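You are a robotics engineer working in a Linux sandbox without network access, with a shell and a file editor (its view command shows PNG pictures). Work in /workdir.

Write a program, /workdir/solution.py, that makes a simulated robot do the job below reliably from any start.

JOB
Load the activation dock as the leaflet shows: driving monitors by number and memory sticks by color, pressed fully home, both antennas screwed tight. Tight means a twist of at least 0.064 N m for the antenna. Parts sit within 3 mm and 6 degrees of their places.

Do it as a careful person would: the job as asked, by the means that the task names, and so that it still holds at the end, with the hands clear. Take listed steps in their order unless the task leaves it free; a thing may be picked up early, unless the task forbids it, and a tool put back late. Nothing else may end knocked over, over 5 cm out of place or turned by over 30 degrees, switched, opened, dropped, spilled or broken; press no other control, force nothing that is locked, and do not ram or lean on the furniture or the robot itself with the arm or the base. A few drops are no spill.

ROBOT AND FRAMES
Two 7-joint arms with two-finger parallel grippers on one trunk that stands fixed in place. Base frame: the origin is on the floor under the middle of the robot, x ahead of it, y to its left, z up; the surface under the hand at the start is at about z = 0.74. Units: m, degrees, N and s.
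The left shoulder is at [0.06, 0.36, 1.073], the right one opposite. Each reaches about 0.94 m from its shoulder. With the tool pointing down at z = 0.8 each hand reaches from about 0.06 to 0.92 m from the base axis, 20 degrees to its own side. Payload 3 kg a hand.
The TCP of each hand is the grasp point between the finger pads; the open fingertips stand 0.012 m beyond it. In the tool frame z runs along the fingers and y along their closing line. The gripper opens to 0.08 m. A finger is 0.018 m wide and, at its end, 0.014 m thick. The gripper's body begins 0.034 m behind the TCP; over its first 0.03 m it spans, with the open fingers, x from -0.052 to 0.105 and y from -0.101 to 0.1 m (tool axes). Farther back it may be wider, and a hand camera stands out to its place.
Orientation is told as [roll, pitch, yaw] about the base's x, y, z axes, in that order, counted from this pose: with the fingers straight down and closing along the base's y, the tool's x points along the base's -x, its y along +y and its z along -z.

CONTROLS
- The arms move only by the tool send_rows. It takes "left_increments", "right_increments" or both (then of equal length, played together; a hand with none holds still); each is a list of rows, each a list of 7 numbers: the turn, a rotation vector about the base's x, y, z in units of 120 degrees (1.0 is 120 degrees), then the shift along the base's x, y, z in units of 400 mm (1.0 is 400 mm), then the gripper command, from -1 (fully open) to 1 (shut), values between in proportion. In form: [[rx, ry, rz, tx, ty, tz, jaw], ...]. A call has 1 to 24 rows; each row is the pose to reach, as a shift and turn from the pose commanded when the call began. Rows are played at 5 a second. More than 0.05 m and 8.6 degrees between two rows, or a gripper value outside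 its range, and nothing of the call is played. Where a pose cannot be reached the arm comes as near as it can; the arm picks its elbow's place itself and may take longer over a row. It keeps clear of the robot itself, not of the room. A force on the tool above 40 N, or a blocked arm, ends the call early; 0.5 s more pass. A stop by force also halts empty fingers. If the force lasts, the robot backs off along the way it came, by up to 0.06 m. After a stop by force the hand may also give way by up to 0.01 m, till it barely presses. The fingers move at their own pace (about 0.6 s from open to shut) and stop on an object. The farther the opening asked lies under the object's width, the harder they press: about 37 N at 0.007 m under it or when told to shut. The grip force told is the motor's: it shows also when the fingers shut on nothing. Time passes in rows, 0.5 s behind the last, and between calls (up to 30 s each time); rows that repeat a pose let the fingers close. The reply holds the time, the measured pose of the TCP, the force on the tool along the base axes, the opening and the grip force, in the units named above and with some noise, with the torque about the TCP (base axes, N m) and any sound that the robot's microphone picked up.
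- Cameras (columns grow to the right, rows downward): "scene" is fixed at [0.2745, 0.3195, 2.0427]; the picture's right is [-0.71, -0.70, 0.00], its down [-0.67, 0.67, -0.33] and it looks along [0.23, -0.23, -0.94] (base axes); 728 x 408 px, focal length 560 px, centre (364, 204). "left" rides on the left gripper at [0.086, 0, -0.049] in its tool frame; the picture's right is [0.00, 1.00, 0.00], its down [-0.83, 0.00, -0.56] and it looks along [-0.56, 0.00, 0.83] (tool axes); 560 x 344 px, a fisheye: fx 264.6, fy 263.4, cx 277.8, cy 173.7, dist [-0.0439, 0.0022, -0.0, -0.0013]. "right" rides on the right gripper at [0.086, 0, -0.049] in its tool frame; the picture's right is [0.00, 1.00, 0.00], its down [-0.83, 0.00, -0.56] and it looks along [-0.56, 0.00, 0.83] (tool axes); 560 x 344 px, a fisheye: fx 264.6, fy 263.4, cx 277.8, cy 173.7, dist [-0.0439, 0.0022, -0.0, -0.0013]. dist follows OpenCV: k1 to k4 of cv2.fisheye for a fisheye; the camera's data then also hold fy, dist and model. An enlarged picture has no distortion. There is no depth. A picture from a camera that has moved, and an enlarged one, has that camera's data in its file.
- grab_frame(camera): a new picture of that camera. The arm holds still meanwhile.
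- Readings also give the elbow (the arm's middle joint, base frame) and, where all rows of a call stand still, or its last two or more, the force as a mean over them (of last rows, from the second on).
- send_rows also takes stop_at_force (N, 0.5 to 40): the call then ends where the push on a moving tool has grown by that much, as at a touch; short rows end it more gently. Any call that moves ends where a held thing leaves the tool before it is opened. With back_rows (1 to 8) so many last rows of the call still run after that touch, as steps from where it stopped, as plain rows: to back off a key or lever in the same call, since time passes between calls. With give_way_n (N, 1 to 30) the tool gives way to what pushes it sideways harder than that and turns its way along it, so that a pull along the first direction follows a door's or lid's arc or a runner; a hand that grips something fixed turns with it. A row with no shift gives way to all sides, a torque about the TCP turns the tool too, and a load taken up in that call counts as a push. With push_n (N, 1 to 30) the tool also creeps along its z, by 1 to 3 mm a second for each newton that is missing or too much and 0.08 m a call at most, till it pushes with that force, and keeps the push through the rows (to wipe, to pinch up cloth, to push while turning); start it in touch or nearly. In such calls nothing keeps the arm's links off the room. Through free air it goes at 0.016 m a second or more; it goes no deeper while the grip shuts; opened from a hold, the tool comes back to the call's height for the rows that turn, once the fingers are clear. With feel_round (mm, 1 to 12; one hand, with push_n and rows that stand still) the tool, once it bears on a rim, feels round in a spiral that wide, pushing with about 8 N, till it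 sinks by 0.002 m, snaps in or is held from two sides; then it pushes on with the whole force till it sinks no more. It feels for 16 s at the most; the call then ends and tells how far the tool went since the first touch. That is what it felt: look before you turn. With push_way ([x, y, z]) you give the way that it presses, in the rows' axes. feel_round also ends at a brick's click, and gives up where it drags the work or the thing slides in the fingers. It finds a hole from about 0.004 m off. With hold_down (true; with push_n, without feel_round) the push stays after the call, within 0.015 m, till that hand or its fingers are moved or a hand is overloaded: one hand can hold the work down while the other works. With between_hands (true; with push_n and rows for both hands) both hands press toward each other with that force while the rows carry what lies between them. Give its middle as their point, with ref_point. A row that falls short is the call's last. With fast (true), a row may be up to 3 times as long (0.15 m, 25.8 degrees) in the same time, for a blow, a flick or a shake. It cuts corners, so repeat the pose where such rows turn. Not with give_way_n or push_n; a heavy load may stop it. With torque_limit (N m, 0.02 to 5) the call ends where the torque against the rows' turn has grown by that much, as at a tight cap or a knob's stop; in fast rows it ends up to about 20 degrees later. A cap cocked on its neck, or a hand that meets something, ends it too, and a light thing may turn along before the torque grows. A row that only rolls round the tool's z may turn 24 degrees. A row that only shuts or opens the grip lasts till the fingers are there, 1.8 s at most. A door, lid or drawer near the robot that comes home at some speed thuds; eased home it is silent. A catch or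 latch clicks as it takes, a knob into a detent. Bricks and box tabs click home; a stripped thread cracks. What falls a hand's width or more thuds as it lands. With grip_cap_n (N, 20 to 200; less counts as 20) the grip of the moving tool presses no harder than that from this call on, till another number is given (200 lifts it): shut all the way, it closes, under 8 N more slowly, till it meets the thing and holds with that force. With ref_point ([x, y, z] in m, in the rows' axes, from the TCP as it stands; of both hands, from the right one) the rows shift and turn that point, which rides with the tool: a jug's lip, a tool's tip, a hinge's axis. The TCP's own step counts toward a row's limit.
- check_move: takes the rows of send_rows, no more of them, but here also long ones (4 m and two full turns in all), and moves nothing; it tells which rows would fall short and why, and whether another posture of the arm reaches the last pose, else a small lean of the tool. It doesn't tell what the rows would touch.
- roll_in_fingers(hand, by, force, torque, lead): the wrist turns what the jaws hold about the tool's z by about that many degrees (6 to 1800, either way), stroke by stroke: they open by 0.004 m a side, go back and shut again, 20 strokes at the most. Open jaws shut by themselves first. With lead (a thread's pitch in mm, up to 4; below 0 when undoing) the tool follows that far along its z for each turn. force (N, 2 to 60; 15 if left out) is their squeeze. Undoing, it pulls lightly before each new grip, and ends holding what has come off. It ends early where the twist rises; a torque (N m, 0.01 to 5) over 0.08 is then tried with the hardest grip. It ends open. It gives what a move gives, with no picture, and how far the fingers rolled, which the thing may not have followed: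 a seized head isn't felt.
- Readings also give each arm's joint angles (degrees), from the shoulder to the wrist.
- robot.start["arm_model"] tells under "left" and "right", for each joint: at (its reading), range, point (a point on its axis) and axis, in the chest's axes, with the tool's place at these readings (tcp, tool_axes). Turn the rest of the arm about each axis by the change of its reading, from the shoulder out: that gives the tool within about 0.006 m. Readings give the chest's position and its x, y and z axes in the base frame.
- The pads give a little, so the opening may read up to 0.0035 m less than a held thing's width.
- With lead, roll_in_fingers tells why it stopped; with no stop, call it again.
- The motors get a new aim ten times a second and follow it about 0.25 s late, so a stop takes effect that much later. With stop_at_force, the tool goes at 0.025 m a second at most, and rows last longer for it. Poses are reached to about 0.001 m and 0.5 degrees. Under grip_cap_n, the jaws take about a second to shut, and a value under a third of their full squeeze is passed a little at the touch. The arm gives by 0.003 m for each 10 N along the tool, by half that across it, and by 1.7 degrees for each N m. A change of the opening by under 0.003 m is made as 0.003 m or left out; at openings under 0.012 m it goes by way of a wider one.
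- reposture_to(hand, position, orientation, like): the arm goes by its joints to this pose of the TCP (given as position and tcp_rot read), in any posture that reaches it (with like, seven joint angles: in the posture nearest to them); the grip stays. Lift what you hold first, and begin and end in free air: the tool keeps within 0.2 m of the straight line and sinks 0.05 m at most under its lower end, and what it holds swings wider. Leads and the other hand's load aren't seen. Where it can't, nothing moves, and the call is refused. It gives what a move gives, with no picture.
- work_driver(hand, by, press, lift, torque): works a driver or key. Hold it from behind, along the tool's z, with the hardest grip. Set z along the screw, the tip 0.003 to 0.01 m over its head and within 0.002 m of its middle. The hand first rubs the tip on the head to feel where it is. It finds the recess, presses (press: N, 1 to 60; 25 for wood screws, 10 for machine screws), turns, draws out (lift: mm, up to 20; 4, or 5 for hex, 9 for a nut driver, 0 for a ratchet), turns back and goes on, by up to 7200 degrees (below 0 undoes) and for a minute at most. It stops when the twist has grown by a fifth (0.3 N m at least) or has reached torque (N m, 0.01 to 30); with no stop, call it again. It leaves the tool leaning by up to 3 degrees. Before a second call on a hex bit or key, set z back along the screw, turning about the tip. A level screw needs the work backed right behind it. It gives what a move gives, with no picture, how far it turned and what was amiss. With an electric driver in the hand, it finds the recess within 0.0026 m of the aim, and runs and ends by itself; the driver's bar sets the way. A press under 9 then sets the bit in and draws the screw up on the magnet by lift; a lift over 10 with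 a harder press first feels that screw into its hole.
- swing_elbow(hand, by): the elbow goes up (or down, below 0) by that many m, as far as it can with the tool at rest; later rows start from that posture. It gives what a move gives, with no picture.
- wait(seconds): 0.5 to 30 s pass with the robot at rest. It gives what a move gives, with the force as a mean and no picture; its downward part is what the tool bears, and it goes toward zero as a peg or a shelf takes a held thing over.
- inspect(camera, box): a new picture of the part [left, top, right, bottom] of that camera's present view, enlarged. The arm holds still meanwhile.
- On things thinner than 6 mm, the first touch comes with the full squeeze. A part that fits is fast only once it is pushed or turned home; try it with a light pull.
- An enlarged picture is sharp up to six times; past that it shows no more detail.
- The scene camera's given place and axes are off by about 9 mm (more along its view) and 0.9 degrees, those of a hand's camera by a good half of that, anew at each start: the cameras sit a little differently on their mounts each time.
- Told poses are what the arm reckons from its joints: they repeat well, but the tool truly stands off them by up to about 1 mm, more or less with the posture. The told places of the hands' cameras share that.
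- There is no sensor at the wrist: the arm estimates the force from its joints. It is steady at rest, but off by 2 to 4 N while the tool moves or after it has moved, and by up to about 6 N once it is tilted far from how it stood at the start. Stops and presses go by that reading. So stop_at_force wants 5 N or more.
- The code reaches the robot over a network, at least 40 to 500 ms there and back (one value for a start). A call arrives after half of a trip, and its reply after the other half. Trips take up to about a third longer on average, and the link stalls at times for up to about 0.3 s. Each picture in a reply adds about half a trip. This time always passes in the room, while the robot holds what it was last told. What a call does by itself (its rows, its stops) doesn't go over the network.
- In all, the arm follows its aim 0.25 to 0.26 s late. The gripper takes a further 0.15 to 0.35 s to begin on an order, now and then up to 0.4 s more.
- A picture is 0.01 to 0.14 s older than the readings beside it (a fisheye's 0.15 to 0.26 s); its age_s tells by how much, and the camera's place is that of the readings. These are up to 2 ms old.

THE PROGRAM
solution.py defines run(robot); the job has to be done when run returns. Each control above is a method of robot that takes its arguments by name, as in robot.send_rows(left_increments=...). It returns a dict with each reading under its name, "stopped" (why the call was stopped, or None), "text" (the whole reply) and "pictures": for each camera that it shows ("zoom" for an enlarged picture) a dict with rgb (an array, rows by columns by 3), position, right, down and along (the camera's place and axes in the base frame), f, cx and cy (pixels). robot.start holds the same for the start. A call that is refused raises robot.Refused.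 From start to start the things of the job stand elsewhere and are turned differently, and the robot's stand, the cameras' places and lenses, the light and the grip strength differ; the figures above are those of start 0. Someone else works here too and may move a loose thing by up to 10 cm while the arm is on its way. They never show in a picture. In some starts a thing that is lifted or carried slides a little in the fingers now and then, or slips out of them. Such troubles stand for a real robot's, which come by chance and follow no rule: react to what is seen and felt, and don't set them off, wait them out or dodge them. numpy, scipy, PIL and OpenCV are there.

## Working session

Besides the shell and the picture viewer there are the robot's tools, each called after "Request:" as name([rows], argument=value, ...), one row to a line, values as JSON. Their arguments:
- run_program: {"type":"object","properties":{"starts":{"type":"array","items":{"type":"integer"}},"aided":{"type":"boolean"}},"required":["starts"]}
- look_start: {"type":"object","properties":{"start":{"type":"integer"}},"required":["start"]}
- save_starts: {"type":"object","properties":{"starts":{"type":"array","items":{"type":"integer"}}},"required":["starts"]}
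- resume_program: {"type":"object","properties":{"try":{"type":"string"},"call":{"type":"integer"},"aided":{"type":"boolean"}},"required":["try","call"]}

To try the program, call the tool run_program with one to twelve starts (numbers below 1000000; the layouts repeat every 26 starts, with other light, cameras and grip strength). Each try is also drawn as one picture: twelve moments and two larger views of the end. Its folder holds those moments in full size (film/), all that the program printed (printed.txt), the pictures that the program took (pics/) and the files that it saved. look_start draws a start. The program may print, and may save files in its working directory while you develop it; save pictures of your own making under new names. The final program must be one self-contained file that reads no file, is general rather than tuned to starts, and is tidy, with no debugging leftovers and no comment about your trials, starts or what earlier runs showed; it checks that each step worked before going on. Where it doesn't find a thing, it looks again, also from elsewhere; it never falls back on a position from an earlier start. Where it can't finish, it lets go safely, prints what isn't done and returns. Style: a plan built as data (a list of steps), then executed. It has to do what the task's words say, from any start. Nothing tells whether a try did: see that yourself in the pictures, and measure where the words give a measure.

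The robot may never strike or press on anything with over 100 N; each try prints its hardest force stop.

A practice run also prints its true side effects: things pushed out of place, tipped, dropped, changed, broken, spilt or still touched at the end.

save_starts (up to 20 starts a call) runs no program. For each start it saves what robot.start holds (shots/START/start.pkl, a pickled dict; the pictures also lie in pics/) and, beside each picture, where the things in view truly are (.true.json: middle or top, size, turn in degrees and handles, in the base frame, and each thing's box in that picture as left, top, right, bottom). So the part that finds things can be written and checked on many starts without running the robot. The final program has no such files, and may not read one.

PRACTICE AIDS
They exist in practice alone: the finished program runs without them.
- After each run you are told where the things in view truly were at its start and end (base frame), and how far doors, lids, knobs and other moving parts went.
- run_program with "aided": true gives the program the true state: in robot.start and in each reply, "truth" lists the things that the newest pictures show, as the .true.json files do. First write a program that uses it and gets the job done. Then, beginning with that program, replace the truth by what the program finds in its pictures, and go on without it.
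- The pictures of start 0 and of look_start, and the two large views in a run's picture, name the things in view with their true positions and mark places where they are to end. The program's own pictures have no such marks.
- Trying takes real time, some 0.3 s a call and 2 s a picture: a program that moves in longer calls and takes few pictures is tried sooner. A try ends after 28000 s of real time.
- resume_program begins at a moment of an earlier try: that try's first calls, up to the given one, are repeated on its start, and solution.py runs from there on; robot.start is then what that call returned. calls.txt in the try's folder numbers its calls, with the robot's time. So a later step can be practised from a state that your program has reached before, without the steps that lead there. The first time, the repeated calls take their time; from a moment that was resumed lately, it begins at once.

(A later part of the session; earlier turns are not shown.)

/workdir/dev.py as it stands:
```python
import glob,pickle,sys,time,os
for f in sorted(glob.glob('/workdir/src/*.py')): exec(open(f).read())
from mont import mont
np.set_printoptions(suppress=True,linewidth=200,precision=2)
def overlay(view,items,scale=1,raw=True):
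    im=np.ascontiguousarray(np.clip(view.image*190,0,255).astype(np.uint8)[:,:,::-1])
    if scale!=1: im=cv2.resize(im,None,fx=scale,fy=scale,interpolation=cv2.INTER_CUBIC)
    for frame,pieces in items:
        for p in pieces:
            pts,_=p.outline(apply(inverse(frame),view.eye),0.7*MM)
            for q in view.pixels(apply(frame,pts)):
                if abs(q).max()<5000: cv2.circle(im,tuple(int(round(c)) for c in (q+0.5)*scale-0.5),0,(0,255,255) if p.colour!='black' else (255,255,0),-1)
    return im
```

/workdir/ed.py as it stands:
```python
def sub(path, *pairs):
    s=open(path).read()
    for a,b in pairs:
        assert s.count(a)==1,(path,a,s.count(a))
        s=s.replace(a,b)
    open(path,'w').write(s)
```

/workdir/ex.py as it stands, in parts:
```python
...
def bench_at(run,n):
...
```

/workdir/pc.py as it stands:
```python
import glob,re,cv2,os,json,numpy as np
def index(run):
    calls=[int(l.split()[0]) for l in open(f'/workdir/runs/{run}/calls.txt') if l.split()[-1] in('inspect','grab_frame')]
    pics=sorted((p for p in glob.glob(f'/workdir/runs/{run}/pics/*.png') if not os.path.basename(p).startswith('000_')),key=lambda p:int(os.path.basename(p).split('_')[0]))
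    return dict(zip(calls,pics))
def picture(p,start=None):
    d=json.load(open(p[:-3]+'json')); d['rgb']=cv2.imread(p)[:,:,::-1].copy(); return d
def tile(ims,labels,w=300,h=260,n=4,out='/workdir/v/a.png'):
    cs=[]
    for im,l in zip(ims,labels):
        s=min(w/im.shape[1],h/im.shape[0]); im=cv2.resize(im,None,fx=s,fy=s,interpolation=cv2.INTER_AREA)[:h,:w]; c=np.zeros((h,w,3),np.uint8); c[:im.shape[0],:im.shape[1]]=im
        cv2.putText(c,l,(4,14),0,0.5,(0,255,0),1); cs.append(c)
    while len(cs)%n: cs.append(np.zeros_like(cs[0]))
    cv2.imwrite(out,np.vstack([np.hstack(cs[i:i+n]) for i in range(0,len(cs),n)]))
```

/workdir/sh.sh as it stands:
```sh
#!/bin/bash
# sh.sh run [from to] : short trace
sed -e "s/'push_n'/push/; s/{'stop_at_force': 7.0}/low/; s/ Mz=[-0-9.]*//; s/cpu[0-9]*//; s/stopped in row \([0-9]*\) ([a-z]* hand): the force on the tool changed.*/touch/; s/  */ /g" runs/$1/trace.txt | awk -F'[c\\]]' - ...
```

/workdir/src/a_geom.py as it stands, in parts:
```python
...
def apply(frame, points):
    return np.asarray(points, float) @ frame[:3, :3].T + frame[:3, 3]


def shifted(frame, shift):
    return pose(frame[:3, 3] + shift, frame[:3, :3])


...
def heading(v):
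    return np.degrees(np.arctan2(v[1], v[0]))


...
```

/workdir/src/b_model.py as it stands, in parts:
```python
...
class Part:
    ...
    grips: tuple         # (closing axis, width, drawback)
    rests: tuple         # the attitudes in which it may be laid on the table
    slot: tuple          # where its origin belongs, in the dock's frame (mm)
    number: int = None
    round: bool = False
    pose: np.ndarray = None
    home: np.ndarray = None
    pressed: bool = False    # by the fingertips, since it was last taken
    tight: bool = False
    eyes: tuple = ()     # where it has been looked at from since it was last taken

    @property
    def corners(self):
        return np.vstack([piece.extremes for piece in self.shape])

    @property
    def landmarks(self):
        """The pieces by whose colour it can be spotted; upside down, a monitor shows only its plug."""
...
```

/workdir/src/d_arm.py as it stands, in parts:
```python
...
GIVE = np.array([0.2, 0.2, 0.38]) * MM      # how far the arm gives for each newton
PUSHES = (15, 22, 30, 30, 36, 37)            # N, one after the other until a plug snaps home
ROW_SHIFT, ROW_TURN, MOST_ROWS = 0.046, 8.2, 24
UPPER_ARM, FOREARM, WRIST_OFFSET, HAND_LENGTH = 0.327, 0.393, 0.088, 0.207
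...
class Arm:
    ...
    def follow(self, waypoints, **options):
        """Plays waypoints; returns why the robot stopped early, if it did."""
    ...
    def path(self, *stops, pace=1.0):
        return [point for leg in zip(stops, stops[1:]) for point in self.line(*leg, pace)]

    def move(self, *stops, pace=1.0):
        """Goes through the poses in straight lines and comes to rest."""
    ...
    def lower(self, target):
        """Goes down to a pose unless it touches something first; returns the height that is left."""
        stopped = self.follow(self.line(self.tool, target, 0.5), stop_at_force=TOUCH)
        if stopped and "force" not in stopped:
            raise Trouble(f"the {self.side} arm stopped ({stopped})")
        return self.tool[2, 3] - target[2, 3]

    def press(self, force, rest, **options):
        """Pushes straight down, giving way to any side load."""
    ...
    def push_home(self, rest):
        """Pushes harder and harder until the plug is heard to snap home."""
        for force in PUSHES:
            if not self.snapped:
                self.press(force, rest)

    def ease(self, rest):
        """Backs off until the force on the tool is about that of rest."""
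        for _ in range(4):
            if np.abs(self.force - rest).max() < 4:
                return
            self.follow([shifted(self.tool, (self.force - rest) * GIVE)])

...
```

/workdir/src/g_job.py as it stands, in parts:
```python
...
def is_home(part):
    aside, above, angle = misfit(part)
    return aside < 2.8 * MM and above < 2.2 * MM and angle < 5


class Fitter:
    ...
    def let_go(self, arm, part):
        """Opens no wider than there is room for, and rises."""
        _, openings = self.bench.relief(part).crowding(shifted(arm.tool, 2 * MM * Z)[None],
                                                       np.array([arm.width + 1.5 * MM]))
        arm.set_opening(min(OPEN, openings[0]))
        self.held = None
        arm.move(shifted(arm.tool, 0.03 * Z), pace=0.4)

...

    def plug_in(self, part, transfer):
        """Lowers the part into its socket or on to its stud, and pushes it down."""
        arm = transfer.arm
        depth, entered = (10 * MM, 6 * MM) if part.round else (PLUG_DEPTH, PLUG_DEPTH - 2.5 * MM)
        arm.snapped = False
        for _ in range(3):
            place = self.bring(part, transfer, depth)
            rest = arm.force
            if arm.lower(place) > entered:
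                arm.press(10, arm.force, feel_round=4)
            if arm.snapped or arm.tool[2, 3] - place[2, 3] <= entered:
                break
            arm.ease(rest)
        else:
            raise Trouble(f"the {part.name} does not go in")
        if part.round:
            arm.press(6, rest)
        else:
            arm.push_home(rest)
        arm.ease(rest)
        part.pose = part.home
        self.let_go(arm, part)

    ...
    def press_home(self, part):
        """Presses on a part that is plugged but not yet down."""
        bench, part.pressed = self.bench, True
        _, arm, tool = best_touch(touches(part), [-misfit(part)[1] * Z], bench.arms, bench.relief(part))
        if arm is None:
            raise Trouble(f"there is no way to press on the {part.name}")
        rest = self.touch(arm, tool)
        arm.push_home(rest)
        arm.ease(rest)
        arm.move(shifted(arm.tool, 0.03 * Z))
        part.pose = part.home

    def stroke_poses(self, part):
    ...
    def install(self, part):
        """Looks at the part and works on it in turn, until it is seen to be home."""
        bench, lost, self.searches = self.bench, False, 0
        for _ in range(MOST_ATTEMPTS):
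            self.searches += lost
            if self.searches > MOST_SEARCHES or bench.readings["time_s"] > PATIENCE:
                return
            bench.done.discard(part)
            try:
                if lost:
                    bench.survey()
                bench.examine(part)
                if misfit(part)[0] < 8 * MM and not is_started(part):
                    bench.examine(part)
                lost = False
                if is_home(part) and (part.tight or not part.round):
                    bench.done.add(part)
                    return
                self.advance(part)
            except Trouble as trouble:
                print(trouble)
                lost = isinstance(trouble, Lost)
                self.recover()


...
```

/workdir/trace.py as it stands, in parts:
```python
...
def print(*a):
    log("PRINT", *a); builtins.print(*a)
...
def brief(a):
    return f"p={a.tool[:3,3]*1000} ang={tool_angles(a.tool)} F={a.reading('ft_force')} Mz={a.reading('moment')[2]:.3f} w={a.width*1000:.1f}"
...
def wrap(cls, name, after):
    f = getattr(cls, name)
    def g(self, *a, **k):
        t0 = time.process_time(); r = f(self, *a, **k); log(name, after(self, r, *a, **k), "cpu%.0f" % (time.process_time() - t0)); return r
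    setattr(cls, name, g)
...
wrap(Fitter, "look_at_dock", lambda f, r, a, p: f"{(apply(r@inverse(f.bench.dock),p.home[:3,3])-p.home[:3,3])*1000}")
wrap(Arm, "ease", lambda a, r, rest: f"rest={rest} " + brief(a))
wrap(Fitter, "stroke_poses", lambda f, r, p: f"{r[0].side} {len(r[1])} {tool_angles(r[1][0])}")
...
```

```bash
cd /workdir; cat > /tmp/e.py <<'EOF'
from ed import sub
sub('src/b_model.py',('''    tight: bool = False
''','''    tight: bool = False      # snapped, pressed or screwed home
'''),('''    eyes: tuple = ()     # where''','''    eyes: tuple = ()         # where'''))
sub('src/d_arm.py',
('''        """Pushes harder and harder until the plug is heard to snap home."""
        for force in PUSHES:
            if not self.snapped:
                self.press(force, rest)
''','''        """Pushes harder and harder until the plug is heard to snap home, and then seats it fully."""
        for force in PUSHES:
            if not self.snapped:
                self.press(force, rest)
        self.press(SEATING, rest)
'''),
('''ROW_SHIFT, ROW_TURN''','''SEATING = 22                                # N
ROW_SHIFT, ROW_TURN'''),
('36, 37)            # N','36, 37)           # N'))
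sub('src/g_job.py',
('''            if arm.lower(place) > entered:
                arm.press(10, arm.force, feel_round=4)
''','''            if arm.lower(place) > entered:
                self.feel_in(part, transfer, place)
'''),
('''    def plug_in(self, part, transfer):
''','''    def feel_in(self, part, transfer, place):
        """Feels round for the opening, then takes out the lean that this leaves, about the part's tip."""
        arm = transfer.arm
        arm.press(10, arm.force, feel_round=4)
        tip = apply(transfer.grip, part.corners[:, 2].min() * Z)
        arm.follow([shifted(place, apply(arm.tool, tip) - apply(place, tip))] * 2)

    def plug_in(self, part, transfer):
'''),
('''        arm.ease(rest)
        part.pose = part.home
        self.let_go(arm, part)
''','''        arm.ease(rest)
        part.pose, part.tight = part.home, arm.snapped and not part.round
        self.let_go(arm, part)
'''),
('''        arm.move(shifted(arm.tool, 0.03 * Z))
        part.pose = part.home
''','''        arm.move(shifted(arm.tool, 0.03 * Z))
        part.pose, part.tight = part.home, True
'''),
('if is_home(part) and (part.tight or not part.round):','if is_home(part) and part.tight:'),
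('"""Presses on a part that is plugged but not yet down."""','"""Presses on a part that is plugged but not known to be down."""'))
sub('trace.py',('wrap(Arm, "ease"','wrap(Fitter, "feel_in", lambda f, r, p, t, place: brief(t.arm))\nwrap(Arm, "ease"'))
EOF
python /tmp/e.py; ./mk.sh trace.py; awk 'length>110' src/*.py; grep -h "feel_round" runs/0[23]*_start*/trace.txt | grep -oE "ang=\[[^]]*\]" | wc -l; grep -h -B1 "feel_round" runs/0[23]*_start*/trace.txt | grep -oE "ang=\[[^]]*\]" | tr -d 'ang=[]' | paste - - | awk '{d=sqrt(($1-$4)^2+($2-$5)^2+($3-$6)^2); if(d>300)d=0; printf "%.0f\n", d}' | sort -n | uniq -c
```

```text
119
     50 0
     63 1
      5 2
      1 3
```

Request:
run_program(starts=[139,140,141,142,143,144,145,146,147,148,149,150], aided=true)

```text
start 139: the program ran to its end; ended at 1525 s after 741 calls; force stops 0; side effects: none; picture: runs/033_start139/film.png
truly, at the start (base frame, m): driving monitor middle [0.549, 0.049, 0.752], turned -33.0 degrees; driving monitor middle [0.839, 0.299, 0.768], turned 82.0 degrees; driving monitor middle [0.724, -0.134, 0.768], turned -90.0 degrees; driving monitor middle [0.538, 0.152, 0.752], turned 22.0 degrees; driving monitor middle [0.774, 0.309, 0.768], turned -98.0 degrees; driving monitor middle [0.659, -0.133, 0.768], turned -90.0 degrees; memory stick middle [0.624, -0.188, 0.773], turned -90.0 degrees; memory stick middle [0.748, 0.369, 0.773], turned -98.0 degrees; antenna middle [0.694, -0.188, 0.778], turned -90.0 degrees; antenna middle [0.817, 0.358, 0.778], turned -98.0 degrees; display sign middle [0.61, -0.395, 0.76], turned -96.0 degrees; plug-in holder middle [0.659, -0.155, 0.75], turned -90.0 degrees; umbrella canopy middle [0.76, -0.38, 0.768], turned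 -90.0 degrees; plug-in holder middle [0.778, 0.331, 0.75], turned -98.0 degrees; foot ring middle [0.57, -0.535, 0.745], turned -90.0 degrees
truly, at the end (base frame, m): driving monitor middle [0.766, 0.165, 0.782], turned -90.0 degrees; driving monitor middle [0.766, 0.095, 0.782], turned -90.0 degrees; driving monitor middle [0.766, 0.025, 0.782], turned -90.0 degrees; driving monitor middle [0.7, 0.165, 0.782], turned -90.0 degrees; driving monitor middle [0.7, 0.095, 0.782], turned -90.0 degrees; driving monitor middle [0.7, 0.025, 0.782], turned -90.0 degrees; memory stick middle [0.7, 0.223, 0.787], turned -90.0 degrees; memory stick middle [0.7, -0.033, 0.787], turned -90.0 degrees; antenna middle [0.776, -0.033, 0.807], turned -35.0 degrees; antenna middle [0.776, 0.223, 0.807], turned -108.0 degrees; foot ring middle [0.57, -0.535, 0.745], turned -90.0 degrees; display sign middle [0.61, -0.395, 0.76], turned -96.0 degrees; display base middle [0.72, -0.595, 0.759], turned -90.0 degrees; display car middle [0.59, -0.805, 0.755], turned -82.0 degrees; umbrella canopy middle [0.76, -0.38, 0.768], turned -90.0 degrees
a part slipped out of the left hand
the monitor 4 is not where it was
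The dock is loaded.

start 140: the program ran to its end; ended at 1538 s after 702 calls; force stops 0; side effects: none; picture: runs/033_start140/film.png
truly, at the start (base frame, m): driving monitor middle [0.556, -0.054, 0.752], turned 38.0 degrees; driving monitor middle [0.862, 0.224, 0.752], turned 112.0 degrees; driving monitor middle [0.836, -0.211, 0.752], turned -92.0 degrees; driving monitor middle [0.582, 0.269, 0.752], turned 74.0 degrees; driving monitor middle [0.71, 0.21, 0.768], turned -90.0 degrees; driving monitor middle [0.63, -0.248, 0.768], turned -85.0 degrees; memory stick middle [0.601, -0.306, 0.773], turned -85.0 degrees; memory stick middle [0.675, 0.265, 0.773], turned -90.0 degrees; antenna middle [0.67, -0.299, 0.778], turned -85.0 degrees; antenna middle [0.745, 0.265, 0.778], turned -90.0 degrees; plug-in holder middle [0.71, 0.232, 0.75], turned -90.0 degrees; plug-in holder middle [0.633, -0.27, 0.75], turned -85.0 degrees; display sign middle [0.61, -0.495, 0.76], turned -96.0 degrees; umbrella canopy middle [0.76, -0.48, 0.768], turned -90.0 degrees
truly, at the end (base frame, m): driving monitor middle [0.766, 0.065, 0.782], turned -90.0 degrees; driving monitor middle [0.766, -0.005, 0.782], turned -90.0 degrees; driving monitor middle [0.766, -0.075, 0.782], turned -90.0 degrees; driving monitor middle [0.7, 0.065, 0.782], turned -90.0 degrees; driving monitor middle [0.7, -0.005, 0.782], turned -90.0 degrees; driving monitor middle [0.7, -0.075, 0.782], turned -90.0 degrees; memory stick middle [0.7, 0.123, 0.787], turned -90.0 degrees; memory stick middle [0.7, -0.133, 0.787], turned -90.0 degrees; antenna middle [0.776, -0.133, 0.807], turned -71.0 degrees; antenna middle [0.776, 0.123, 0.807], turned -100.0 degrees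; display sign middle [0.61, -0.495, 0.76], turned -96.0 degrees; foot ring middle [0.57, -0.635, 0.745], turned -90.0 degrees; plug-in holder middle [0.632, -0.27, 0.75], turned -85.0 degrees; umbrella canopy middle [0.76, -0.48, 0.768], turned -90.0 degrees; display base middle [0.72, -0.695, 0.759], turned -90.0 degrees
the monitor 2 is not where it was
a part slipped out of the left hand
The dock is loaded.

start 141: the program ran to its end; ended at 1351 s after 554 calls; force stops 0; side effects: none; picture: runs/033_start141/film.png
truly, at the start (base frame, m): driving monitor middle [0.585, -0.005, 0.752], turned -75.0 degrees; driving monitor middle [0.707, 0.272, 0.768], turned 89.0 degrees; driving monitor middle [0.817, -0.167, 0.752], turned 87.0 degrees; driving monitor middle [0.5, 0.195, 0.752], turned 68.0 degrees; driving monitor middle [0.647, 0.212, 0.76], turned -172.0 degrees; driving monitor middle [0.602, -0.204, 0.768], turned -75.0 degrees; memory stick middle [0.582, -0.266, 0.773], turned -75.0 degrees; memory stick middle [0.608, 0.329, 0.773], turned -91.0 degrees; antenna middle [0.65, -0.248, 0.778], turned -75.0 degrees; antenna middle [0.678, 0.327, 0.778], turned -91.0 degrees; plug-in holder middle [0.643, 0.295, 0.75], turned -91.0 degrees; plug-in holder middle [0.607, -0.225, 0.75], turned -75.0 degrees; display sign middle [0.56, -0.445, 0.76], turned -96.0 degrees; umbrella canopy middle [0.71, -0.43, 0.768], turned -90.0 degrees; leaflet middle [0.965, 0.11, 0.873], turned -98.0 degrees
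truly, at the end (base frame, m): driving monitor middle [0.716, 0.115, 0.782], turned -90.0 degrees; driving monitor middle [0.716, 0.045, 0.782], turned -90.0 degrees; driving monitor middle [0.716, -0.025, 0.782], turned -90.0 degrees; driving monitor middle [0.65, 0.115, 0.782], turned -90.0 degrees; driving monitor middle [0.651, 0.045, 0.783], turned -90.0 degrees; driving monitor middle [0.65, -0.025, 0.782], turned -90.0 degrees; memory stick middle [0.65, 0.173, 0.787], turned -90.0 degrees; memory stick middle [0.65, -0.083, 0.787], turned -90.0 degrees; antenna middle [0.726, -0.083, 0.807], turned -54.0 degrees; antenna middle [0.726, 0.173, 0.807], turned -112.0 degrees; display sign middle [0.56, -0.445, 0.76], turned -96.0 degrees; foot ring middle [0.52, -0.585, 0.745], turned -90.0 degrees; umbrella canopy middle [0.71, -0.43, 0.768], turned -90.0 degrees; display base middle [0.67, -0.645, 0.759], turned -90.0 degrees; plug-in holder middle [0.643, 0.295, 0.75], turned -91.0 degrees; plug-in holder middle [0.607, -0.225, 0.75], turned -75.0 degrees
The dock is loaded.

start 142: the program ran to its end; ended at 1970 s after 1131 calls; force stops 0; side effects: none; picture: runs/033_start142/film.png
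truly, at the start (base frame, m): driving monitor middle [0.606, 0.046, 0.752], turned -21.0 degrees; driving monitor middle [0.897, 0.367, 0.752], turned 154.0 degrees; driving monitor middle [0.821, -0.055, 0.768], turned -98.0 degrees; driving monitor middle [0.613, 0.251, 0.752], turned 46.0 degrees; driving monitor middle [0.697, 0.372, 0.768], turned -83.0 degrees; driving monitor middle [0.757, -0.046, 0.768], turned -98.0 degrees; memory stick middle [0.714, -0.095, 0.773], turned -98.0 degrees; memory stick middle [0.656, 0.422, 0.773], turned -83.0 degrees; antenna middle [0.784, -0.105, 0.778], turned -98.0 degrees; antenna middle [0.725, 0.431, 0.778], turned -83.0 degrees; display sign middle [0.66, -0.345, 0.76], turned -96.0 degrees; umbrella canopy middle [0.81, -0.33, 0.768], turned -90.0 degrees; plug-in holder middle [0.754, -0.068, 0.75], turned -98.0 degrees; plug-in holder middle [0.694, 0.394, 0.75], turned -83.0 degrees; foot ring middle [0.62, -0.485, 0.745], turned -90.0 degrees
truly, at the end (base frame, m): driving monitor middle [0.816, 0.215, 0.782], turned -90.0 degrees; driving monitor middle [0.816, 0.145, 0.782], turned -90.0 degrees; driving monitor middle [0.816, 0.075, 0.782], turned -90.0 degrees; driving monitor middle [0.75, 0.215, 0.782], turned -90.0 degrees; driving monitor middle [0.75, 0.145, 0.782], turned -90.0 degrees; driving monitor middle [0.75, 0.075, 0.782], turned -90.0 degrees; memory stick middle [0.75, 0.273, 0.787], turned -90.0 degrees; memory stick middle [0.75, 0.017, 0.787], turned -90.0 degrees; antenna middle [0.826, 0.017, 0.807], turned -141.0 degrees; antenna middle [0.826, 0.273, 0.807], turned -86.0 degrees; foot ring middle [0.62, -0.485, 0.745], turned -90.0 degrees; display sign middle [0.66,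 -0.345, 0.76], turned -96.0 degrees; plug-in holder middle [0.695, 0.394, 0.75], turned -83.0 degrees; display car middle [0.64, -0.755, 0.755], turned -82.0 degrees; display base middle [0.77, -0.545, 0.759], turned -90.0 degrees
the left arm fell short by 9 mm and 0 degrees
the left arm finds no way there
a part slipped out of the right hand
The dock is loaded.

start 143: the program ran to its end; ended at 1316 s after 560 calls; force stops 0; side effects: none; picture: runs/033_start143/film.png
truly, at the start (base frame, m): driving monitor middle [0.491, -0.203, 0.752], turned -15.0 degrees; driving monitor middle [0.812, 0.23, 0.752], turned -44.0 degrees; driving monitor middle [0.749, -0.285, 0.768], turned -109.0 degrees; driving monitor middle [0.477, 0.102, 0.76], turned -8.0 degrees; driving monitor middle [0.6, 0.232, 0.768], turned -93.0 degrees; driving monitor middle [0.688, -0.264, 0.768], turned -109.0 degrees; memory stick middle [0.636, -0.304, 0.773], turned -109.0 degrees; memory stick middle [0.568, 0.289, 0.773], turned -93.0 degrees; antenna middle [0.702, -0.327, 0.778], turned -109.0 degrees; antenna middle [0.638, 0.285, 0.778], turned -93.0 degrees; display sign middle [0.51, -0.495, 0.76], turned -96.0 degrees; umbrella canopy middle [0.66, -0.48, 0.768], turned -90.0 degrees; plug-in holder middle [0.68, -0.284, 0.75], turned -109.0 degrees; foot ring middle [0.47, -0.635, 0.745], turned -90.0 degrees; plug-in holder middle [0.602, 0.254, 0.75], turned -93.0 degrees; display base middle [0.62, -0.695, 0.759], turned -90.0 degrees
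truly, at the end (base frame, m): driving monitor middle [0.666, 0.065, 0.783], turned -90.0 degrees; driving monitor middle [0.666, -0.005, 0.782], turned -90.0 degrees; driving monitor middle [0.666, -0.075, 0.782], turned -90.0 degrees; driving monitor middle [0.6, 0.065, 0.782], turned -90.0 degrees; driving monitor middle [0.6, -0.005, 0.782], turned -90.0 degrees; driving monitor middle [0.6, -0.075, 0.782], turned -90.0 degrees; memory stick middle [0.6, 0.123, 0.787], turned -90.0 degrees; memory stick middle [0.6, -0.133, 0.787], turned -90.0 degrees; antenna middle [0.676, -0.133, 0.807], turned -71.0 degrees; antenna middle [0.676, 0.123, 0.807], turned -96.0 degrees; display sign middle [0.51, -0.495, 0.76], turned -96.0 degrees; foot ring middle [0.47, -0.635, 0.745], turned -90.0 degrees; umbrella canopy middle [0.66, -0.48, 0.768], turned -90.0 degrees; display base middle [0.62, -0.695, 0.759], turned -90.0 degrees; plug-in holder middle [0.601, 0.254, 0.75], turned -93.0 degrees; plug-in holder middle [0.68, -0.284, 0.75], turned -110.0 degrees
the monitor 1 is not where it was
The dock is loaded.

start 144: the program ran to its end; ended at 1312 s after 632 calls; force stops 0; side effects: none; picture: runs/033_start144/film.png
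truly, at the start (base frame, m): driving monitor middle [0.567, -0.213, 0.752], turned 179.0 degrees; driving monitor middle [0.79, 0.1, 0.752], turned 150.0 degrees; driving monitor middle [0.807, -0.267, 0.752], turned -128.0 degrees; driving monitor middle [0.531, 0.068, 0.752], turned 146.0 degrees; driving monitor middle [0.66, 0.16, 0.768], turned -90.0 degrees; driving monitor middle [0.66, -0.27, 0.768], turned -90.0 degrees; memory stick middle [0.625, -0.325, 0.773], turned -90.0 degrees; memory stick middle [0.625, 0.215, 0.773], turned -90.0 degrees; antenna middle [0.695, -0.325, 0.778], turned -90.0 degrees; antenna middle [0.695, 0.215, 0.778], turned -90.0 degrees; plug-in holder middle [0.66, -0.292, 0.75], turned -90.0 degrees; plug-in holder middle [0.66, 0.182, 0.75], turned -90.0 degrees; display sign middle [0.56, -0.545, 0.76], turned -96.0 degrees; umbrella canopy middle [0.71, -0.53, 0.768], turned -90.0 degrees
truly, at the end (base frame, m): driving monitor middle [0.716, 0.015, 0.782], turned -90.0 degrees; driving monitor middle [0.716, -0.055, 0.782], turned -90.0 degrees; driving monitor middle [0.716, -0.125, 0.782], turned -90.0 degrees; driving monitor middle [0.65, 0.015, 0.782], turned -90.0 degrees; driving monitor middle [0.65, -0.055, 0.782], turned -90.0 degrees; driving monitor middle [0.65, -0.125, 0.782], turned -90.0 degrees; memory stick middle [0.65, 0.073, 0.787], turned -90.0 degrees; memory stick middle [0.65, -0.182, 0.787], turned -90.0 degrees; antenna middle [0.726, -0.183, 0.807], turned -70.0 degrees; antenna middle [0.726, 0.073, 0.807], turned -101.0 degrees; display sign middle [0.56, -0.545, 0.76], turned -96.0 degrees; foot ring middle [0.52, -0.685, 0.745], turned -90.0 degrees; umbrella canopy middle [0.71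, -0.53, 0.768], turned -90.0 degrees; plug-in holder middle [0.66, -0.292, 0.75], turned -90.0 degrees; display base middle [0.67, -0.745, 0.759], turned -90.0 degrees
a part slipped out of the left hand
The dock is loaded.

start 145: the program ran to its end; ended at 2168 s after 876 calls; force stops 7, the hardest at 57 N; side effects: dd monitor on the floor; picture: runs/033_start145/film.png
truly, at the start (base frame, m): driving monitor middle [0.437, -0.078, 0.752], turned -167.0 degrees; driving monitor middle [0.796, 0.239, 0.752], turned 8.0 degrees; driving monitor middle [0.714, -0.184, 0.768], turned -97.0 degrees; driving monitor middle [0.439, 0.15, 0.752], turned 105.0 degrees; driving monitor middle [0.61, 0.26, 0.768], turned -90.0 degrees; driving monitor middle [0.649, -0.177, 0.768], turned -97.0 degrees; memory stick middle [0.608, -0.228, 0.773], turned -97.0 degrees; memory stick middle [0.575, 0.315, 0.773], turned -90.0 degrees; antenna middle [0.678, -0.235, 0.778], turned -97.0 degrees; antenna middle [0.645, 0.315, 0.778], turned -90.0 degrees; plug-in holder middle [0.647, -0.199, 0.75], turned -97.0 degrees; display sign middle [0.51, -0.445, 0.76], turned -96.0 degrees; plug-in holder middle [0.61, 0.282, 0.75], turned -90.0 degrees; umbrella canopy middle [0.66, -0.43, 0.768], turned -90.0 degrees; leaflet middle [0.921, -0.018, 0.873], turned -86.0 degrees; foot ring middle [0.47, -0.585, 0.745], turned -90.0 degrees
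truly, at the end (base frame, m): driving monitor middle [0.862, 0.294, 0.752], turned 2.0 degrees; driving monitor middle [0.666, -0.025, 0.782], turned -90.0 degrees; driving monitor middle [0.6, 0.115, 0.782], turned -90.0 degrees; driving monitor middle [0.6, 0.045, 0.782], turned -90.0 degrees; driving monitor middle [0.6, -0.025, 0.782], turned -90.0 degrees; memory stick middle [0.6, 0.173, 0.787], turned -90.0 degrees; memory stick middle [0.6, -0.083, 0.787], turned -90.0 degrees; antenna middle [0.676, -0.083, 0.807], turned -84.0 degrees; antenna middle [0.676, 0.173, 0.807], turned -93.0 degrees; display sign middle [0.51, -0.445, 0.76], turned -96.0 degrees; foot ring middle [0.47, -0.585, 0.745], turned -90.0 degrees; umbrella canopy middle [0.66, -0.43, 0.768], turned -90.0 degrees; display base middle [0.62, -0.645, 0.759], turned -90.0 degrees; plug-in holder middle [0.61, 0.282, 0.75], turned -90.0 degrees; display house middle [0.58, -0.82, 0.763], turned -75.0 degrees; display car middle [0.49, -0.855, 0.755], turned -82.0 degrees
a part slipped out of the left hand
there is no way to take the monitor 1
the monitor 1 is not where it was
the monitor 1 is not where it was
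the monitor 2 is not where it was
the left arm stopped (stopped in row 14 (left hand): the force on the tool passed its limit at 46 N (the readings are from after the stop); the commanded pose is now the measured one)
the left arm stopped (stopped in row 14 (left hand): the force on the tool passed its limit at 40 N (the readings are from after the stop); the commanded pose is now the measured one)
the left arm stopped (stopped in row 14 (left hand): the force on the tool passed its limit at 57 N (the readings are from after the stop); the commanded pose is now the measured one)
the monitor 1 is not where it was
the monitor 1 is not where it was
the monitor 1 is not where it was
the monitor 1 is not where it was
the left arm stopped (stopped in row 14 (left hand): the force on the tool passed its limit at 52 N (the readings are from after the stop); the commanded pose is now the measured one)
the left arm stopped (stopped in row 14 (left hand): the force on the tool passed its limit at 40 N (the readings are from after the stop); the commanded pose is now the measured one)
the left arm stopped (stopped in row 14 (left hand): the force on the tool passed its limit at 49 N (the readings are from after the stop); the commanded pose is now the measured one)
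the left arm stopped (stopped in row 14 (left hand): the force on the tool passed its limit at 40 N (the readings are from after the stop); the commanded pose is now the measured one)
Not done: monitor 1, monitor 2

start 146: the program ran to its end; ended at 1460 s after 648 calls; force stops 0; side effects: none; picture: runs/033_start146/film.png
truly, at the start (base frame, m): driving monitor middle [0.546, -0.176, 0.752], turned 128.0 degrees; driving monitor middle [0.823, 0.177, 0.752], turned 1.0 degrees; driving monitor middle [0.838, -0.208, 0.752], turned 66.0 degrees; driving monitor middle [0.552, 0.077, 0.752], turned -104.0 degrees; driving monitor middle [0.632, 0.034, 0.76], turned -36.0 degrees; driving monitor middle [0.653, -0.256, 0.768], turned -91.0 degrees; memory stick middle [0.618, -0.31, 0.773], turned -91.0 degrees; memory stick middle [0.599, 0.282, 0.773], turned -94.0 degrees; antenna middle [0.688, -0.311, 0.778], turned -91.0 degrees; antenna middle [0.668, 0.277, 0.778], turned -94.0 degrees; plug-in holder middle [0.653, -0.278, 0.75], turned -91.0 degrees; display sign middle [0.61, -0.495, 0.76], turned -96.0 degrees; umbrella canopy middle [0.76, -0.48, 0.768], turned -90.0 degrees
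truly, at the end (base frame, m): driving monitor middle [0.766, 0.065, 0.782], turned -90.0 degrees; driving monitor middle [0.766, -0.005, 0.782], turned -90.0 degrees; driving monitor middle [0.766, -0.075, 0.782], turned -90.0 degrees; driving monitor middle [0.7, 0.065, 0.782], turned -90.0 degrees; driving monitor middle [0.7, -0.005, 0.782], turned -90.0 degrees; driving monitor middle [0.7, -0.075, 0.782], turned -90.0 degrees; memory stick middle [0.7, 0.123, 0.787], turned -90.0 degrees; memory stick middle [0.7, -0.133, 0.787], turned -90.0 degrees; antenna middle [0.776, -0.133, 0.807], turned -81.0 degrees; antenna middle [0.776, 0.123, 0.807], turned -88.0 degrees; display sign middle [0.61, -0.495, 0.76], turned -96.0 degrees; foot ring middle [0.57, -0.635, 0.745], turned -90.0 degrees; plug-in holder middle [0.653, -0.278, 0.75], turned -91.0 degrees; plug-in holder middle [0.63, 0.246, 0.75], turned -94.0 degrees; umbrella canopy middle [0.76, -0.48, 0.768], turned -90.0 degrees; display base middle [0.72, -0.695, 0.759], turned -90.0 degrees
a part slipped out of the left hand
The dock is loaded.

start 147: the program ran to its end; ended at 1197 s after 553 calls; force stops 0; side effects: none; picture: runs/033_start147/film.png
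truly, at the start (base frame, m): driving monitor middle [0.552, -0.039, 0.752], turned -25.0 degrees; driving monitor middle [0.772, 0.271, 0.768], turned 95.0 degrees; driving monitor middle [0.74, -0.217, 0.752], turned 105.0 degrees; driving monitor middle [0.496, 0.27, 0.752], turned -102.0 degrees; driving monitor middle [0.708, 0.265, 0.768], turned -85.0 degrees; driving monitor middle [0.583, -0.187, 0.768], turned -94.0 degrees; memory stick middle [0.544, -0.239, 0.773], turned -94.0 degrees; memory stick middle [0.668, 0.316, 0.773], turned -85.0 degrees; antenna middle [0.614, -0.245, 0.778], turned -94.0 degrees; antenna middle [0.737, 0.323, 0.778], turned -85.0 degrees; plug-in holder middle [0.706, 0.287, 0.75], turned -85.0 degrees; display sign middle [0.56, -0.445, 0.76], turned -96.0 degrees; plug-in holder middle [0.581, -0.209, 0.75], turned -94.0 degrees; umbrella canopy middle [0.71, -0.43, 0.768], turned -90.0 degrees; foot ring middle [0.52, -0.585, 0.745], turned -90.0 degrees
truly, at the end (base frame, m): driving monitor middle [0.716, 0.115, 0.782], turned -90.0 degrees; driving monitor middle [0.716, 0.045, 0.782], turned -90.0 degrees; driving monitor middle [0.716, -0.025, 0.782], turned -90.0 degrees; driving monitor middle [0.65, 0.115, 0.782], turned -90.0 degrees; driving monitor middle [0.65, 0.045, 0.782], turned -90.0 degrees; driving monitor middle [0.65, -0.025, 0.782], turned -90.0 degrees; memory stick middle [0.65, 0.173, 0.787], turned -90.0 degrees; memory stick middle [0.65, -0.083, 0.787], turned -90.0 degrees; antenna middle [0.726, -0.083, 0.807], turned -72.0 degrees; antenna middle [0.726, 0.173, 0.807], turned -89.0 degrees; display sign middle [0.56, -0.445, 0.76], turned -96.0 degrees; foot ring middle [0.52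, -0.585, 0.745], turned -90.0 degrees; umbrella canopy middle [0.71, -0.43, 0.768], turned -90.0 degrees; display base middle [0.67, -0.645, 0.759], turned -90.0 degrees; plug-in holder middle [0.581, -0.209, 0.75], turned -94.0 degrees; plug-in holder middle [0.706, 0.287, 0.75], turned -85.0 degrees
The dock is loaded.

start 148: the program ran to its end; ended at 1329 s after 591 calls; force stops 0; side effects: none; picture: runs/033_start148/film.png
truly, at the start (base frame, m): driving monitor middle [0.466, -0.094, 0.752], turned -80.0 degrees; driving monitor middle [0.761, 0.247, 0.752], turned 93.0 degrees; driving monitor middle [0.77, -0.024, 0.752], turned -19.0 degrees; driving monitor middle [0.456, 0.125, 0.752], turned -112.0 degrees; driving monitor middle [0.61, 0.274, 0.768], turned -87.0 degrees; driving monitor middle [0.657, -0.176, 0.768], turned -70.0 degrees; memory stick middle [0.643, -0.24, 0.773], turned -70.0 degrees; memory stick middle [0.572, 0.327, 0.773], turned -87.0 degrees; antenna middle [0.709, -0.216, 0.778], turned -70.0 degrees; antenna middle [0.641, 0.331, 0.778], turned -87.0 degrees; plug-in holder middle [0.665, -0.197, 0.75], turned -70.0 degrees; umbrella canopy middle [0.66, -0.43, 0.768], turned -90.0 degrees; display sign middle [0.51, -0.445, 0.76], turned -96.0 degrees; plug-in holder middle [0.608, 0.296, 0.75], turned -87.0 degrees
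truly, at the end (base frame, m): driving monitor middle [0.666, 0.115, 0.782], turned -90.0 degrees; driving monitor middle [0.666, 0.045, 0.782], turned -90.0 degrees; driving monitor middle [0.666, -0.025, 0.782], turned -90.0 degrees; driving monitor middle [0.6, 0.115, 0.782], turned -90.0 degrees; driving monitor middle [0.6, 0.045, 0.782], turned -90.0 degrees; driving monitor middle [0.6, -0.025, 0.782], turned -90.0 degrees; memory stick middle [0.6, 0.173, 0.787], turned -90.0 degrees; memory stick middle [0.6, -0.083, 0.787], turned -90.0 degrees; antenna middle [0.676, -0.083, 0.807], turned -48.0 degrees; antenna middle [0.676, 0.173, 0.807], turned -101.0 degrees; display sign middle [0.51, -0.445, 0.76], turned -96.0 degrees; foot ring middle [0.47, -0.585, 0.745], turned -90.0 degrees; umbrella canopy middle [0.66, -0.43, 0.768], turned -90.0 degrees; display base middle [0.62, -0.645, 0.759], turned -90.0 degrees; plug-in holder middle [0.608, 0.296, 0.75], turned -87.0 degrees; display house middle [0.58, -0.82, 0.763], turned -75.0 degrees
the monitor 4 is not where it was
The dock is loaded.

start 149: the program ran to its end; ended at 1245 s after 585 calls; force stops 0; side effects: none; picture: runs/033_start149/film.png
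truly, at the start (base frame, m): driving monitor middle [0.59, -0.089, 0.752], turned 157.0 degrees; driving monitor middle [0.83, 0.142, 0.752], turned -138.0 degrees; driving monitor middle [0.838, -0.206, 0.752], turned 61.0 degrees; driving monitor middle [0.586, 0.004, 0.752], turned 90.0 degrees; driving monitor middle [0.676, 0.162, 0.768], turned -91.0 degrees; driving monitor middle [0.772, -0.306, 0.768], turned -102.0 degrees; memory stick middle [0.726, -0.352, 0.773], turned -102.0 degrees; memory stick middle [0.642, 0.218, 0.773], turned -91.0 degrees; antenna middle [0.794, -0.367, 0.778], turned -102.0 degrees; antenna middle [0.712, 0.217, 0.778], turned -91.0 degrees; plug-in holder middle [0.676, 0.184, 0.75], turned -91.0 degrees; display sign middle [0.61, -0.545, 0.76], turned -96.0 degrees; plug-in holder middle [0.767, -0.327, 0.75], turned -102.0 degrees; umbrella canopy middle [0.76, -0.53, 0.768], turned -90.0 degrees
truly, at the end (base frame, m): driving monitor middle [0.766, 0.015, 0.782], turned -89.0 degrees; driving monitor middle [0.766, -0.055, 0.782], turned -90.0 degrees; driving monitor middle [0.766, -0.125, 0.782], turned -90.0 degrees; driving monitor middle [0.7, 0.015, 0.782], turned -90.0 degrees; driving monitor middle [0.7, -0.055, 0.782], turned -90.0 degrees; driving monitor middle [0.7, -0.125, 0.782], turned -90.0 degrees; memory stick middle [0.7, 0.073, 0.787], turned -90.0 degrees; memory stick middle [0.7, -0.183, 0.787], turned -90.0 degrees; antenna middle [0.776, -0.183, 0.807], turned -92.0 degrees; antenna middle [0.776, 0.073, 0.807], turned -61.0 degrees; display sign middle [0.61, -0.545, 0.76], turned -96.0 degrees; foot ring middle [0.57, -0.685, 0.745], turned -90.0 degrees; umbrella canopy middle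 [0.76, -0.53, 0.768], turned -90.0 degrees
The dock is loaded.

start 150: the program ran to its end; ended at 1308 s after 608 calls; force stops 0; side effects: none; picture: runs/033_start150/film.png
truly, at the start (base frame, m): driving monitor middle [0.552, -0.018, 0.752], turned 58.0 degrees; driving monitor middle [0.842, 0.207, 0.752], turned 121.0 degrees; driving monitor middle [0.832, -0.237, 0.752], turned -136.0 degrees; driving monitor middle [0.576, 0.117, 0.752], turned -167.0 degrees; driving monitor middle [0.79, 0.194, 0.752], turned 72.0 degrees; driving monitor middle [0.64, -0.238, 0.768], turned -106.0 degrees; memory stick middle [0.591, -0.281, 0.773], turned -106.0 degrees; memory stick middle [0.64, 0.274, 0.773], turned -92.0 degrees; antenna middle [0.658, -0.301, 0.778], turned -106.0 degrees; antenna middle [0.71, 0.272, 0.778], turned -92.0 degrees; plug-in holder middle [0.674, 0.24, 0.75], turned -92.0 degrees; display sign middle [0.61, -0.495, 0.76], turned -96.0 degrees; plug-in holder middle [0.634, -0.259, 0.75], turned -106.0 degrees; umbrella canopy middle [0.76, -0.48, 0.768], turned -90.0 degrees; foot ring middle [0.57, -0.635, 0.745], turned -90.0 degrees
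truly, at the end (base frame, m): driving monitor middle [0.766, 0.065, 0.782], turned -90.0 degrees; driving monitor middle [0.766, -0.005, 0.782], turned -90.0 degrees; driving monitor middle [0.766, -0.075, 0.782], turned -90.0 degrees; driving monitor middle [0.7, 0.065, 0.782], turned -90.0 degrees; driving monitor middle [0.7, -0.005, 0.782], turned -90.0 degrees; driving monitor middle [0.7, -0.075, 0.782], turned -90.0 degrees; memory stick middle [0.7, 0.123, 0.787], turned -89.0 degrees; memory stick middle [0.7, -0.133, 0.787], turned -90.0 degrees; antenna middle [0.776, -0.133, 0.807], turned -95.0 degrees; antenna middle [0.776, 0.123, 0.807], turned -105.0 degrees; display sign middle [0.61, -0.495, 0.76], turned -96.0 degrees; foot ring middle [0.57, -0.635, 0.745], turned -90.0 degrees; plug-in holder middle [0.634, -0.26, 0.75], turned -106.0 degrees; umbrella canopy middle [0.76, -0.48, 0.768], turned -90.0 degrees; display base middle [0.72, -0.695, 0.759], turned -90.0 degrees
The dock is loaded.
```

```bash
cd /workdir; W=230 ./sh.sh 033_start145 0 300 | grep -v "hop " | sed 's/monitor 3:.*//' | head -70
```

```text
[48 c37] calibrate [632.9 44.5 774. ] -90.0 shift [-0.2 -0. -0. ] 
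[48 c37] survey fix4 monitor 1:[436, -78, 751]l88 monitor 2:[796, 239, 752]l88 
[87 c41] examine monitor 1 r a=0.75 [436.7 -78.1 751.5] err=[-0.3 -0.1 -0.5] tilt=90.0/90 misfit=[299.4 -30.5 112.7] 
[87 c41] choose l c=4.8 w=46/60 pick=[-76.8 -28. ] place=[-120. 62.] goal=[462.9 24.6 760. ] at=[ 0. 6.2 17.5] 
[103 c49] l low p=[433. -62.1 757.3] ang=[-77.1 -27.9 0.3] F=[-1. -2.1 -3.3] w=60.0 
[108 c52] l {} p=[433. -61.7 886.8] ang=[-77. -27.8 0.3] F=[ 1.9 -0.7 -2.8] w=0.0 stopped in row 4 (left hand): the held thing left the tool; the comman ['heard: thud']
[108 c52] PRINT a part slipped out of the left hand
[162 c81] survey fix4 monitor 1:[583, -170, 742]l180 monitor 2:[796, 239, 752]l88 
[200 c85] examine monitor 1 r a=0.77 [ 584.1 -169.1 741.6] err=[-64.9 7.9 -26.4] tilt=180.0/0 misfit=[295.2 -40.4 180. ] 
[200 c85] PRINT there is no way to take the monitor 1
[257 c115] survey fix4 monitor 1:[584, -169, 742]l180 monitor 2:[796, 239, 752]l88 
[296 c119] examine monitor 1 l a=0.63 [ 584.2 -167.7 743.7] err=[-64.8 9.3 -24.3] tilt=166.9/0 misfit=[293.8 -38.3 176.7] 
[296 c119] choose l c=38.5 w=0/0 pick=[150. 0.] place=[150. 0.] goal=[ 571.8 -152. 743.7] at=[ 8.3 8.1 -31.9] 
[316 c127] l low p=[ 585.6 -161. 774.3] ang=[150.1 -0.3 0.2] F=[-0.2 -0.2 -2.1] w=0.0 
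[318 c128] l {push: 9} p=[ 575.3 -147.7 771.8] ang=[150.1 0.2 0.2] F=[ 3.1 -2.5 10.8] w=0.0 
[319 c130] ease rest=[ 0.6 0.2 -1. ] p=[ 574.3 -146.7 771.7] ang=[150. -0.2 0.1] F=[ 1.3 -1.4 2.1] w=0.0 
[335 c139] PRINT the monitor 1 is not where it was
[389 c168] survey fix4 monitor 1:[572, -152, 744]l167 monitor 2:[796, 239, 752]l88 
[432 c173] PRINT the monitor 1 is not where it was
[444 c179] PRINT the monitor 2 is not where it was
[498 c209] survey fix4 monitor 1:[572, -152, 744]l167 monitor 2:[862, 294, 751]l89 
[536 c211] l {} p=[810.9 316.3 847.9] ang=[-17.8 -10.2 -0.5] F=[ 0.6 -0.9 0.3] w=80.0 stopped in row 14 (left hand): the force on the tool passed its limit 
[536 c211] PRINT the left arm stopped (stopped in row 14 (left hand): the force on the tool passed its limit at 46 N (the readings are from after the stop); the commanded pose is now the measured one)
[588 c240] survey fix4 monitor 1:[572, -152, 744]l167 monitor 2:[862, 294, 751]l89 
[621 c242] l {} p=[810.3 314.9 849. ] ang=[-18.5 -10.6 -0. ] F=[ 0.8 -2.4 -1.9] w=80.0 stopped in row 14 (left hand): the force on the tool passed its limit 
[621 c242] PRINT the left arm stopped (stopped in row 14 (left hand): the force on the tool passed its limit at 40 N (the readings are from after the stop); the commanded pose is now the measured one)
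[674 c274] survey fix4 monitor 1:[608, -119, 753]l150 monitor 2:[862, 294, 751]l89 
[712 c276] l {} p=[811.2 315.8 848.1] ang=[-17.6 -10.3 -0.6] F=[ 1. -1. -1.3] w=80.0 stopped in row 14 (left hand): the force on the tool passed its limit 
[712 c276] PRINT the left arm stopped (stopped in row 14 (left hand): the force on the tool passed its limit at 57 N (the readings are from after the stop); the commanded pose is now the measured one)
[727 c285] examine monitor 3 l a=0.84 [ 706.4 -173.9 767.9] err=[ 0.4 0.1 -0.1] tilt=0.0/0 misfit=[153.9 -14.1 6.3] 
[727 c285] choose r c=0.0 w=24/38 pick=[83.6 0. ] place=[90. 0.] goal=[665.8 -25.5 782. ] at=[ 0. -0. 8.5] 
[743 c293] r low p=[ 706.3 -173.7 776. ] ang=[83.7 0. -0.1] F=[1.7 0.9 0.5] w=38.4 
[748 c297] grip a=1 d=[-0.2 0.1 0. ] [-0. 0. 0.] w=23.9 err=[-0.3 1. -0. ] tilt=0.1/1 nominal err=[-0.2 0.8 -0. ] tilt=0.1/1
[748 c298] look_at_dock [-0. -0. -0.2] 
[752 c300] r low p=[665.6 -24.3 795.9] ang=[89.7 0.1 -0.1] F=[ 1.7 0.8 -5.7] w=23.9 touch
```

View /workdir/runs/033_start145/film.png

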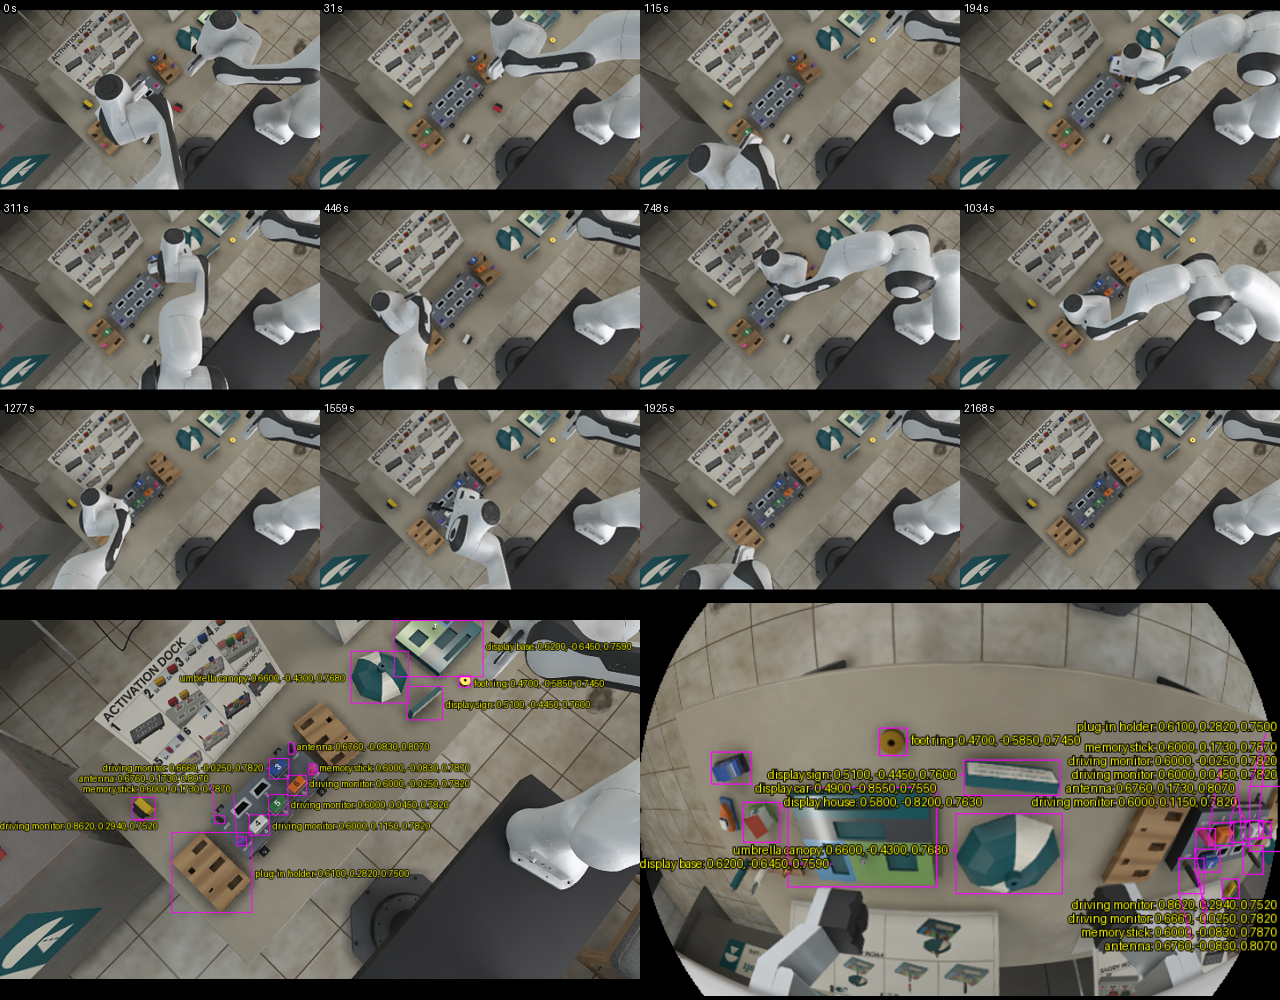

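```bash
cd /workdir; cat > t48.py <<'EOF'
from ex import *
run='033_start145'; I=index(run); print([ (k,os.path.basename(I[k])) for k in I if 172<k<215])
b=bench_at(run,119); print({k:(f[:3,3].round(3),round(heading(f[:3,0]))) for k,(f,_) in b.fixtures.items()})
ks=[k for k in I if 179<k<210 and 'left' in I[k]]
tile([cv2.imread(I[k]) for k in ks],[str(k) for k in ks],w=560,h=344,n=3)
EOF
python t48.py; sed -n 205,215p runs/033_start145/calls.txt | cut -c1-200; ls runs/033_start145/film
```

```text
[(174, '204_zoom.png'), (178, '208_zoom.png'), (180, '210_zoom.png'), (185, '216_left.png'), (187, '218_left.png'), (189, '220_left.png'), (191, '222_left.png'), (193, '224_left.png'), (195, '227_left.png'), (199, '231_right.png'), (201, '233_right.png'), (204, '236_right.png'), (206, '238_right.png'), (208, '240_right.png'), (210, '243_right.png')]
{'dock': (array([0.63, 0.04, 0.77]), -90), 'leaflet': (array([ 0.83, -0.02,  0.74]), -86), 'left holder': (array([0.61, 0.28, 0.75]), -90), 'right holder': (array([ 0.65, -0.2 ,  0.75]), -97)}
205 490.6 s send_rows
206 490.7 s grab_frame
207 493.8 s send_rows
208 493.9 s grab_frame
209 498.2 s send_rows
210 498.5 s grab_frame
211 532.8 s send_rows
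212 536.1 s send_rows
213 536.9 s send_rows
214 538.0 s send_rows
215 541.4 s send_rows
00_0s.png
01_31s.png
02_115s.png
03_194s.png
04_311s.png
05_446s.png
06_748s.png
07_1034s.png
08_1277s.png
09_1559s.png
10_1925s.png
11_2168s.png
```

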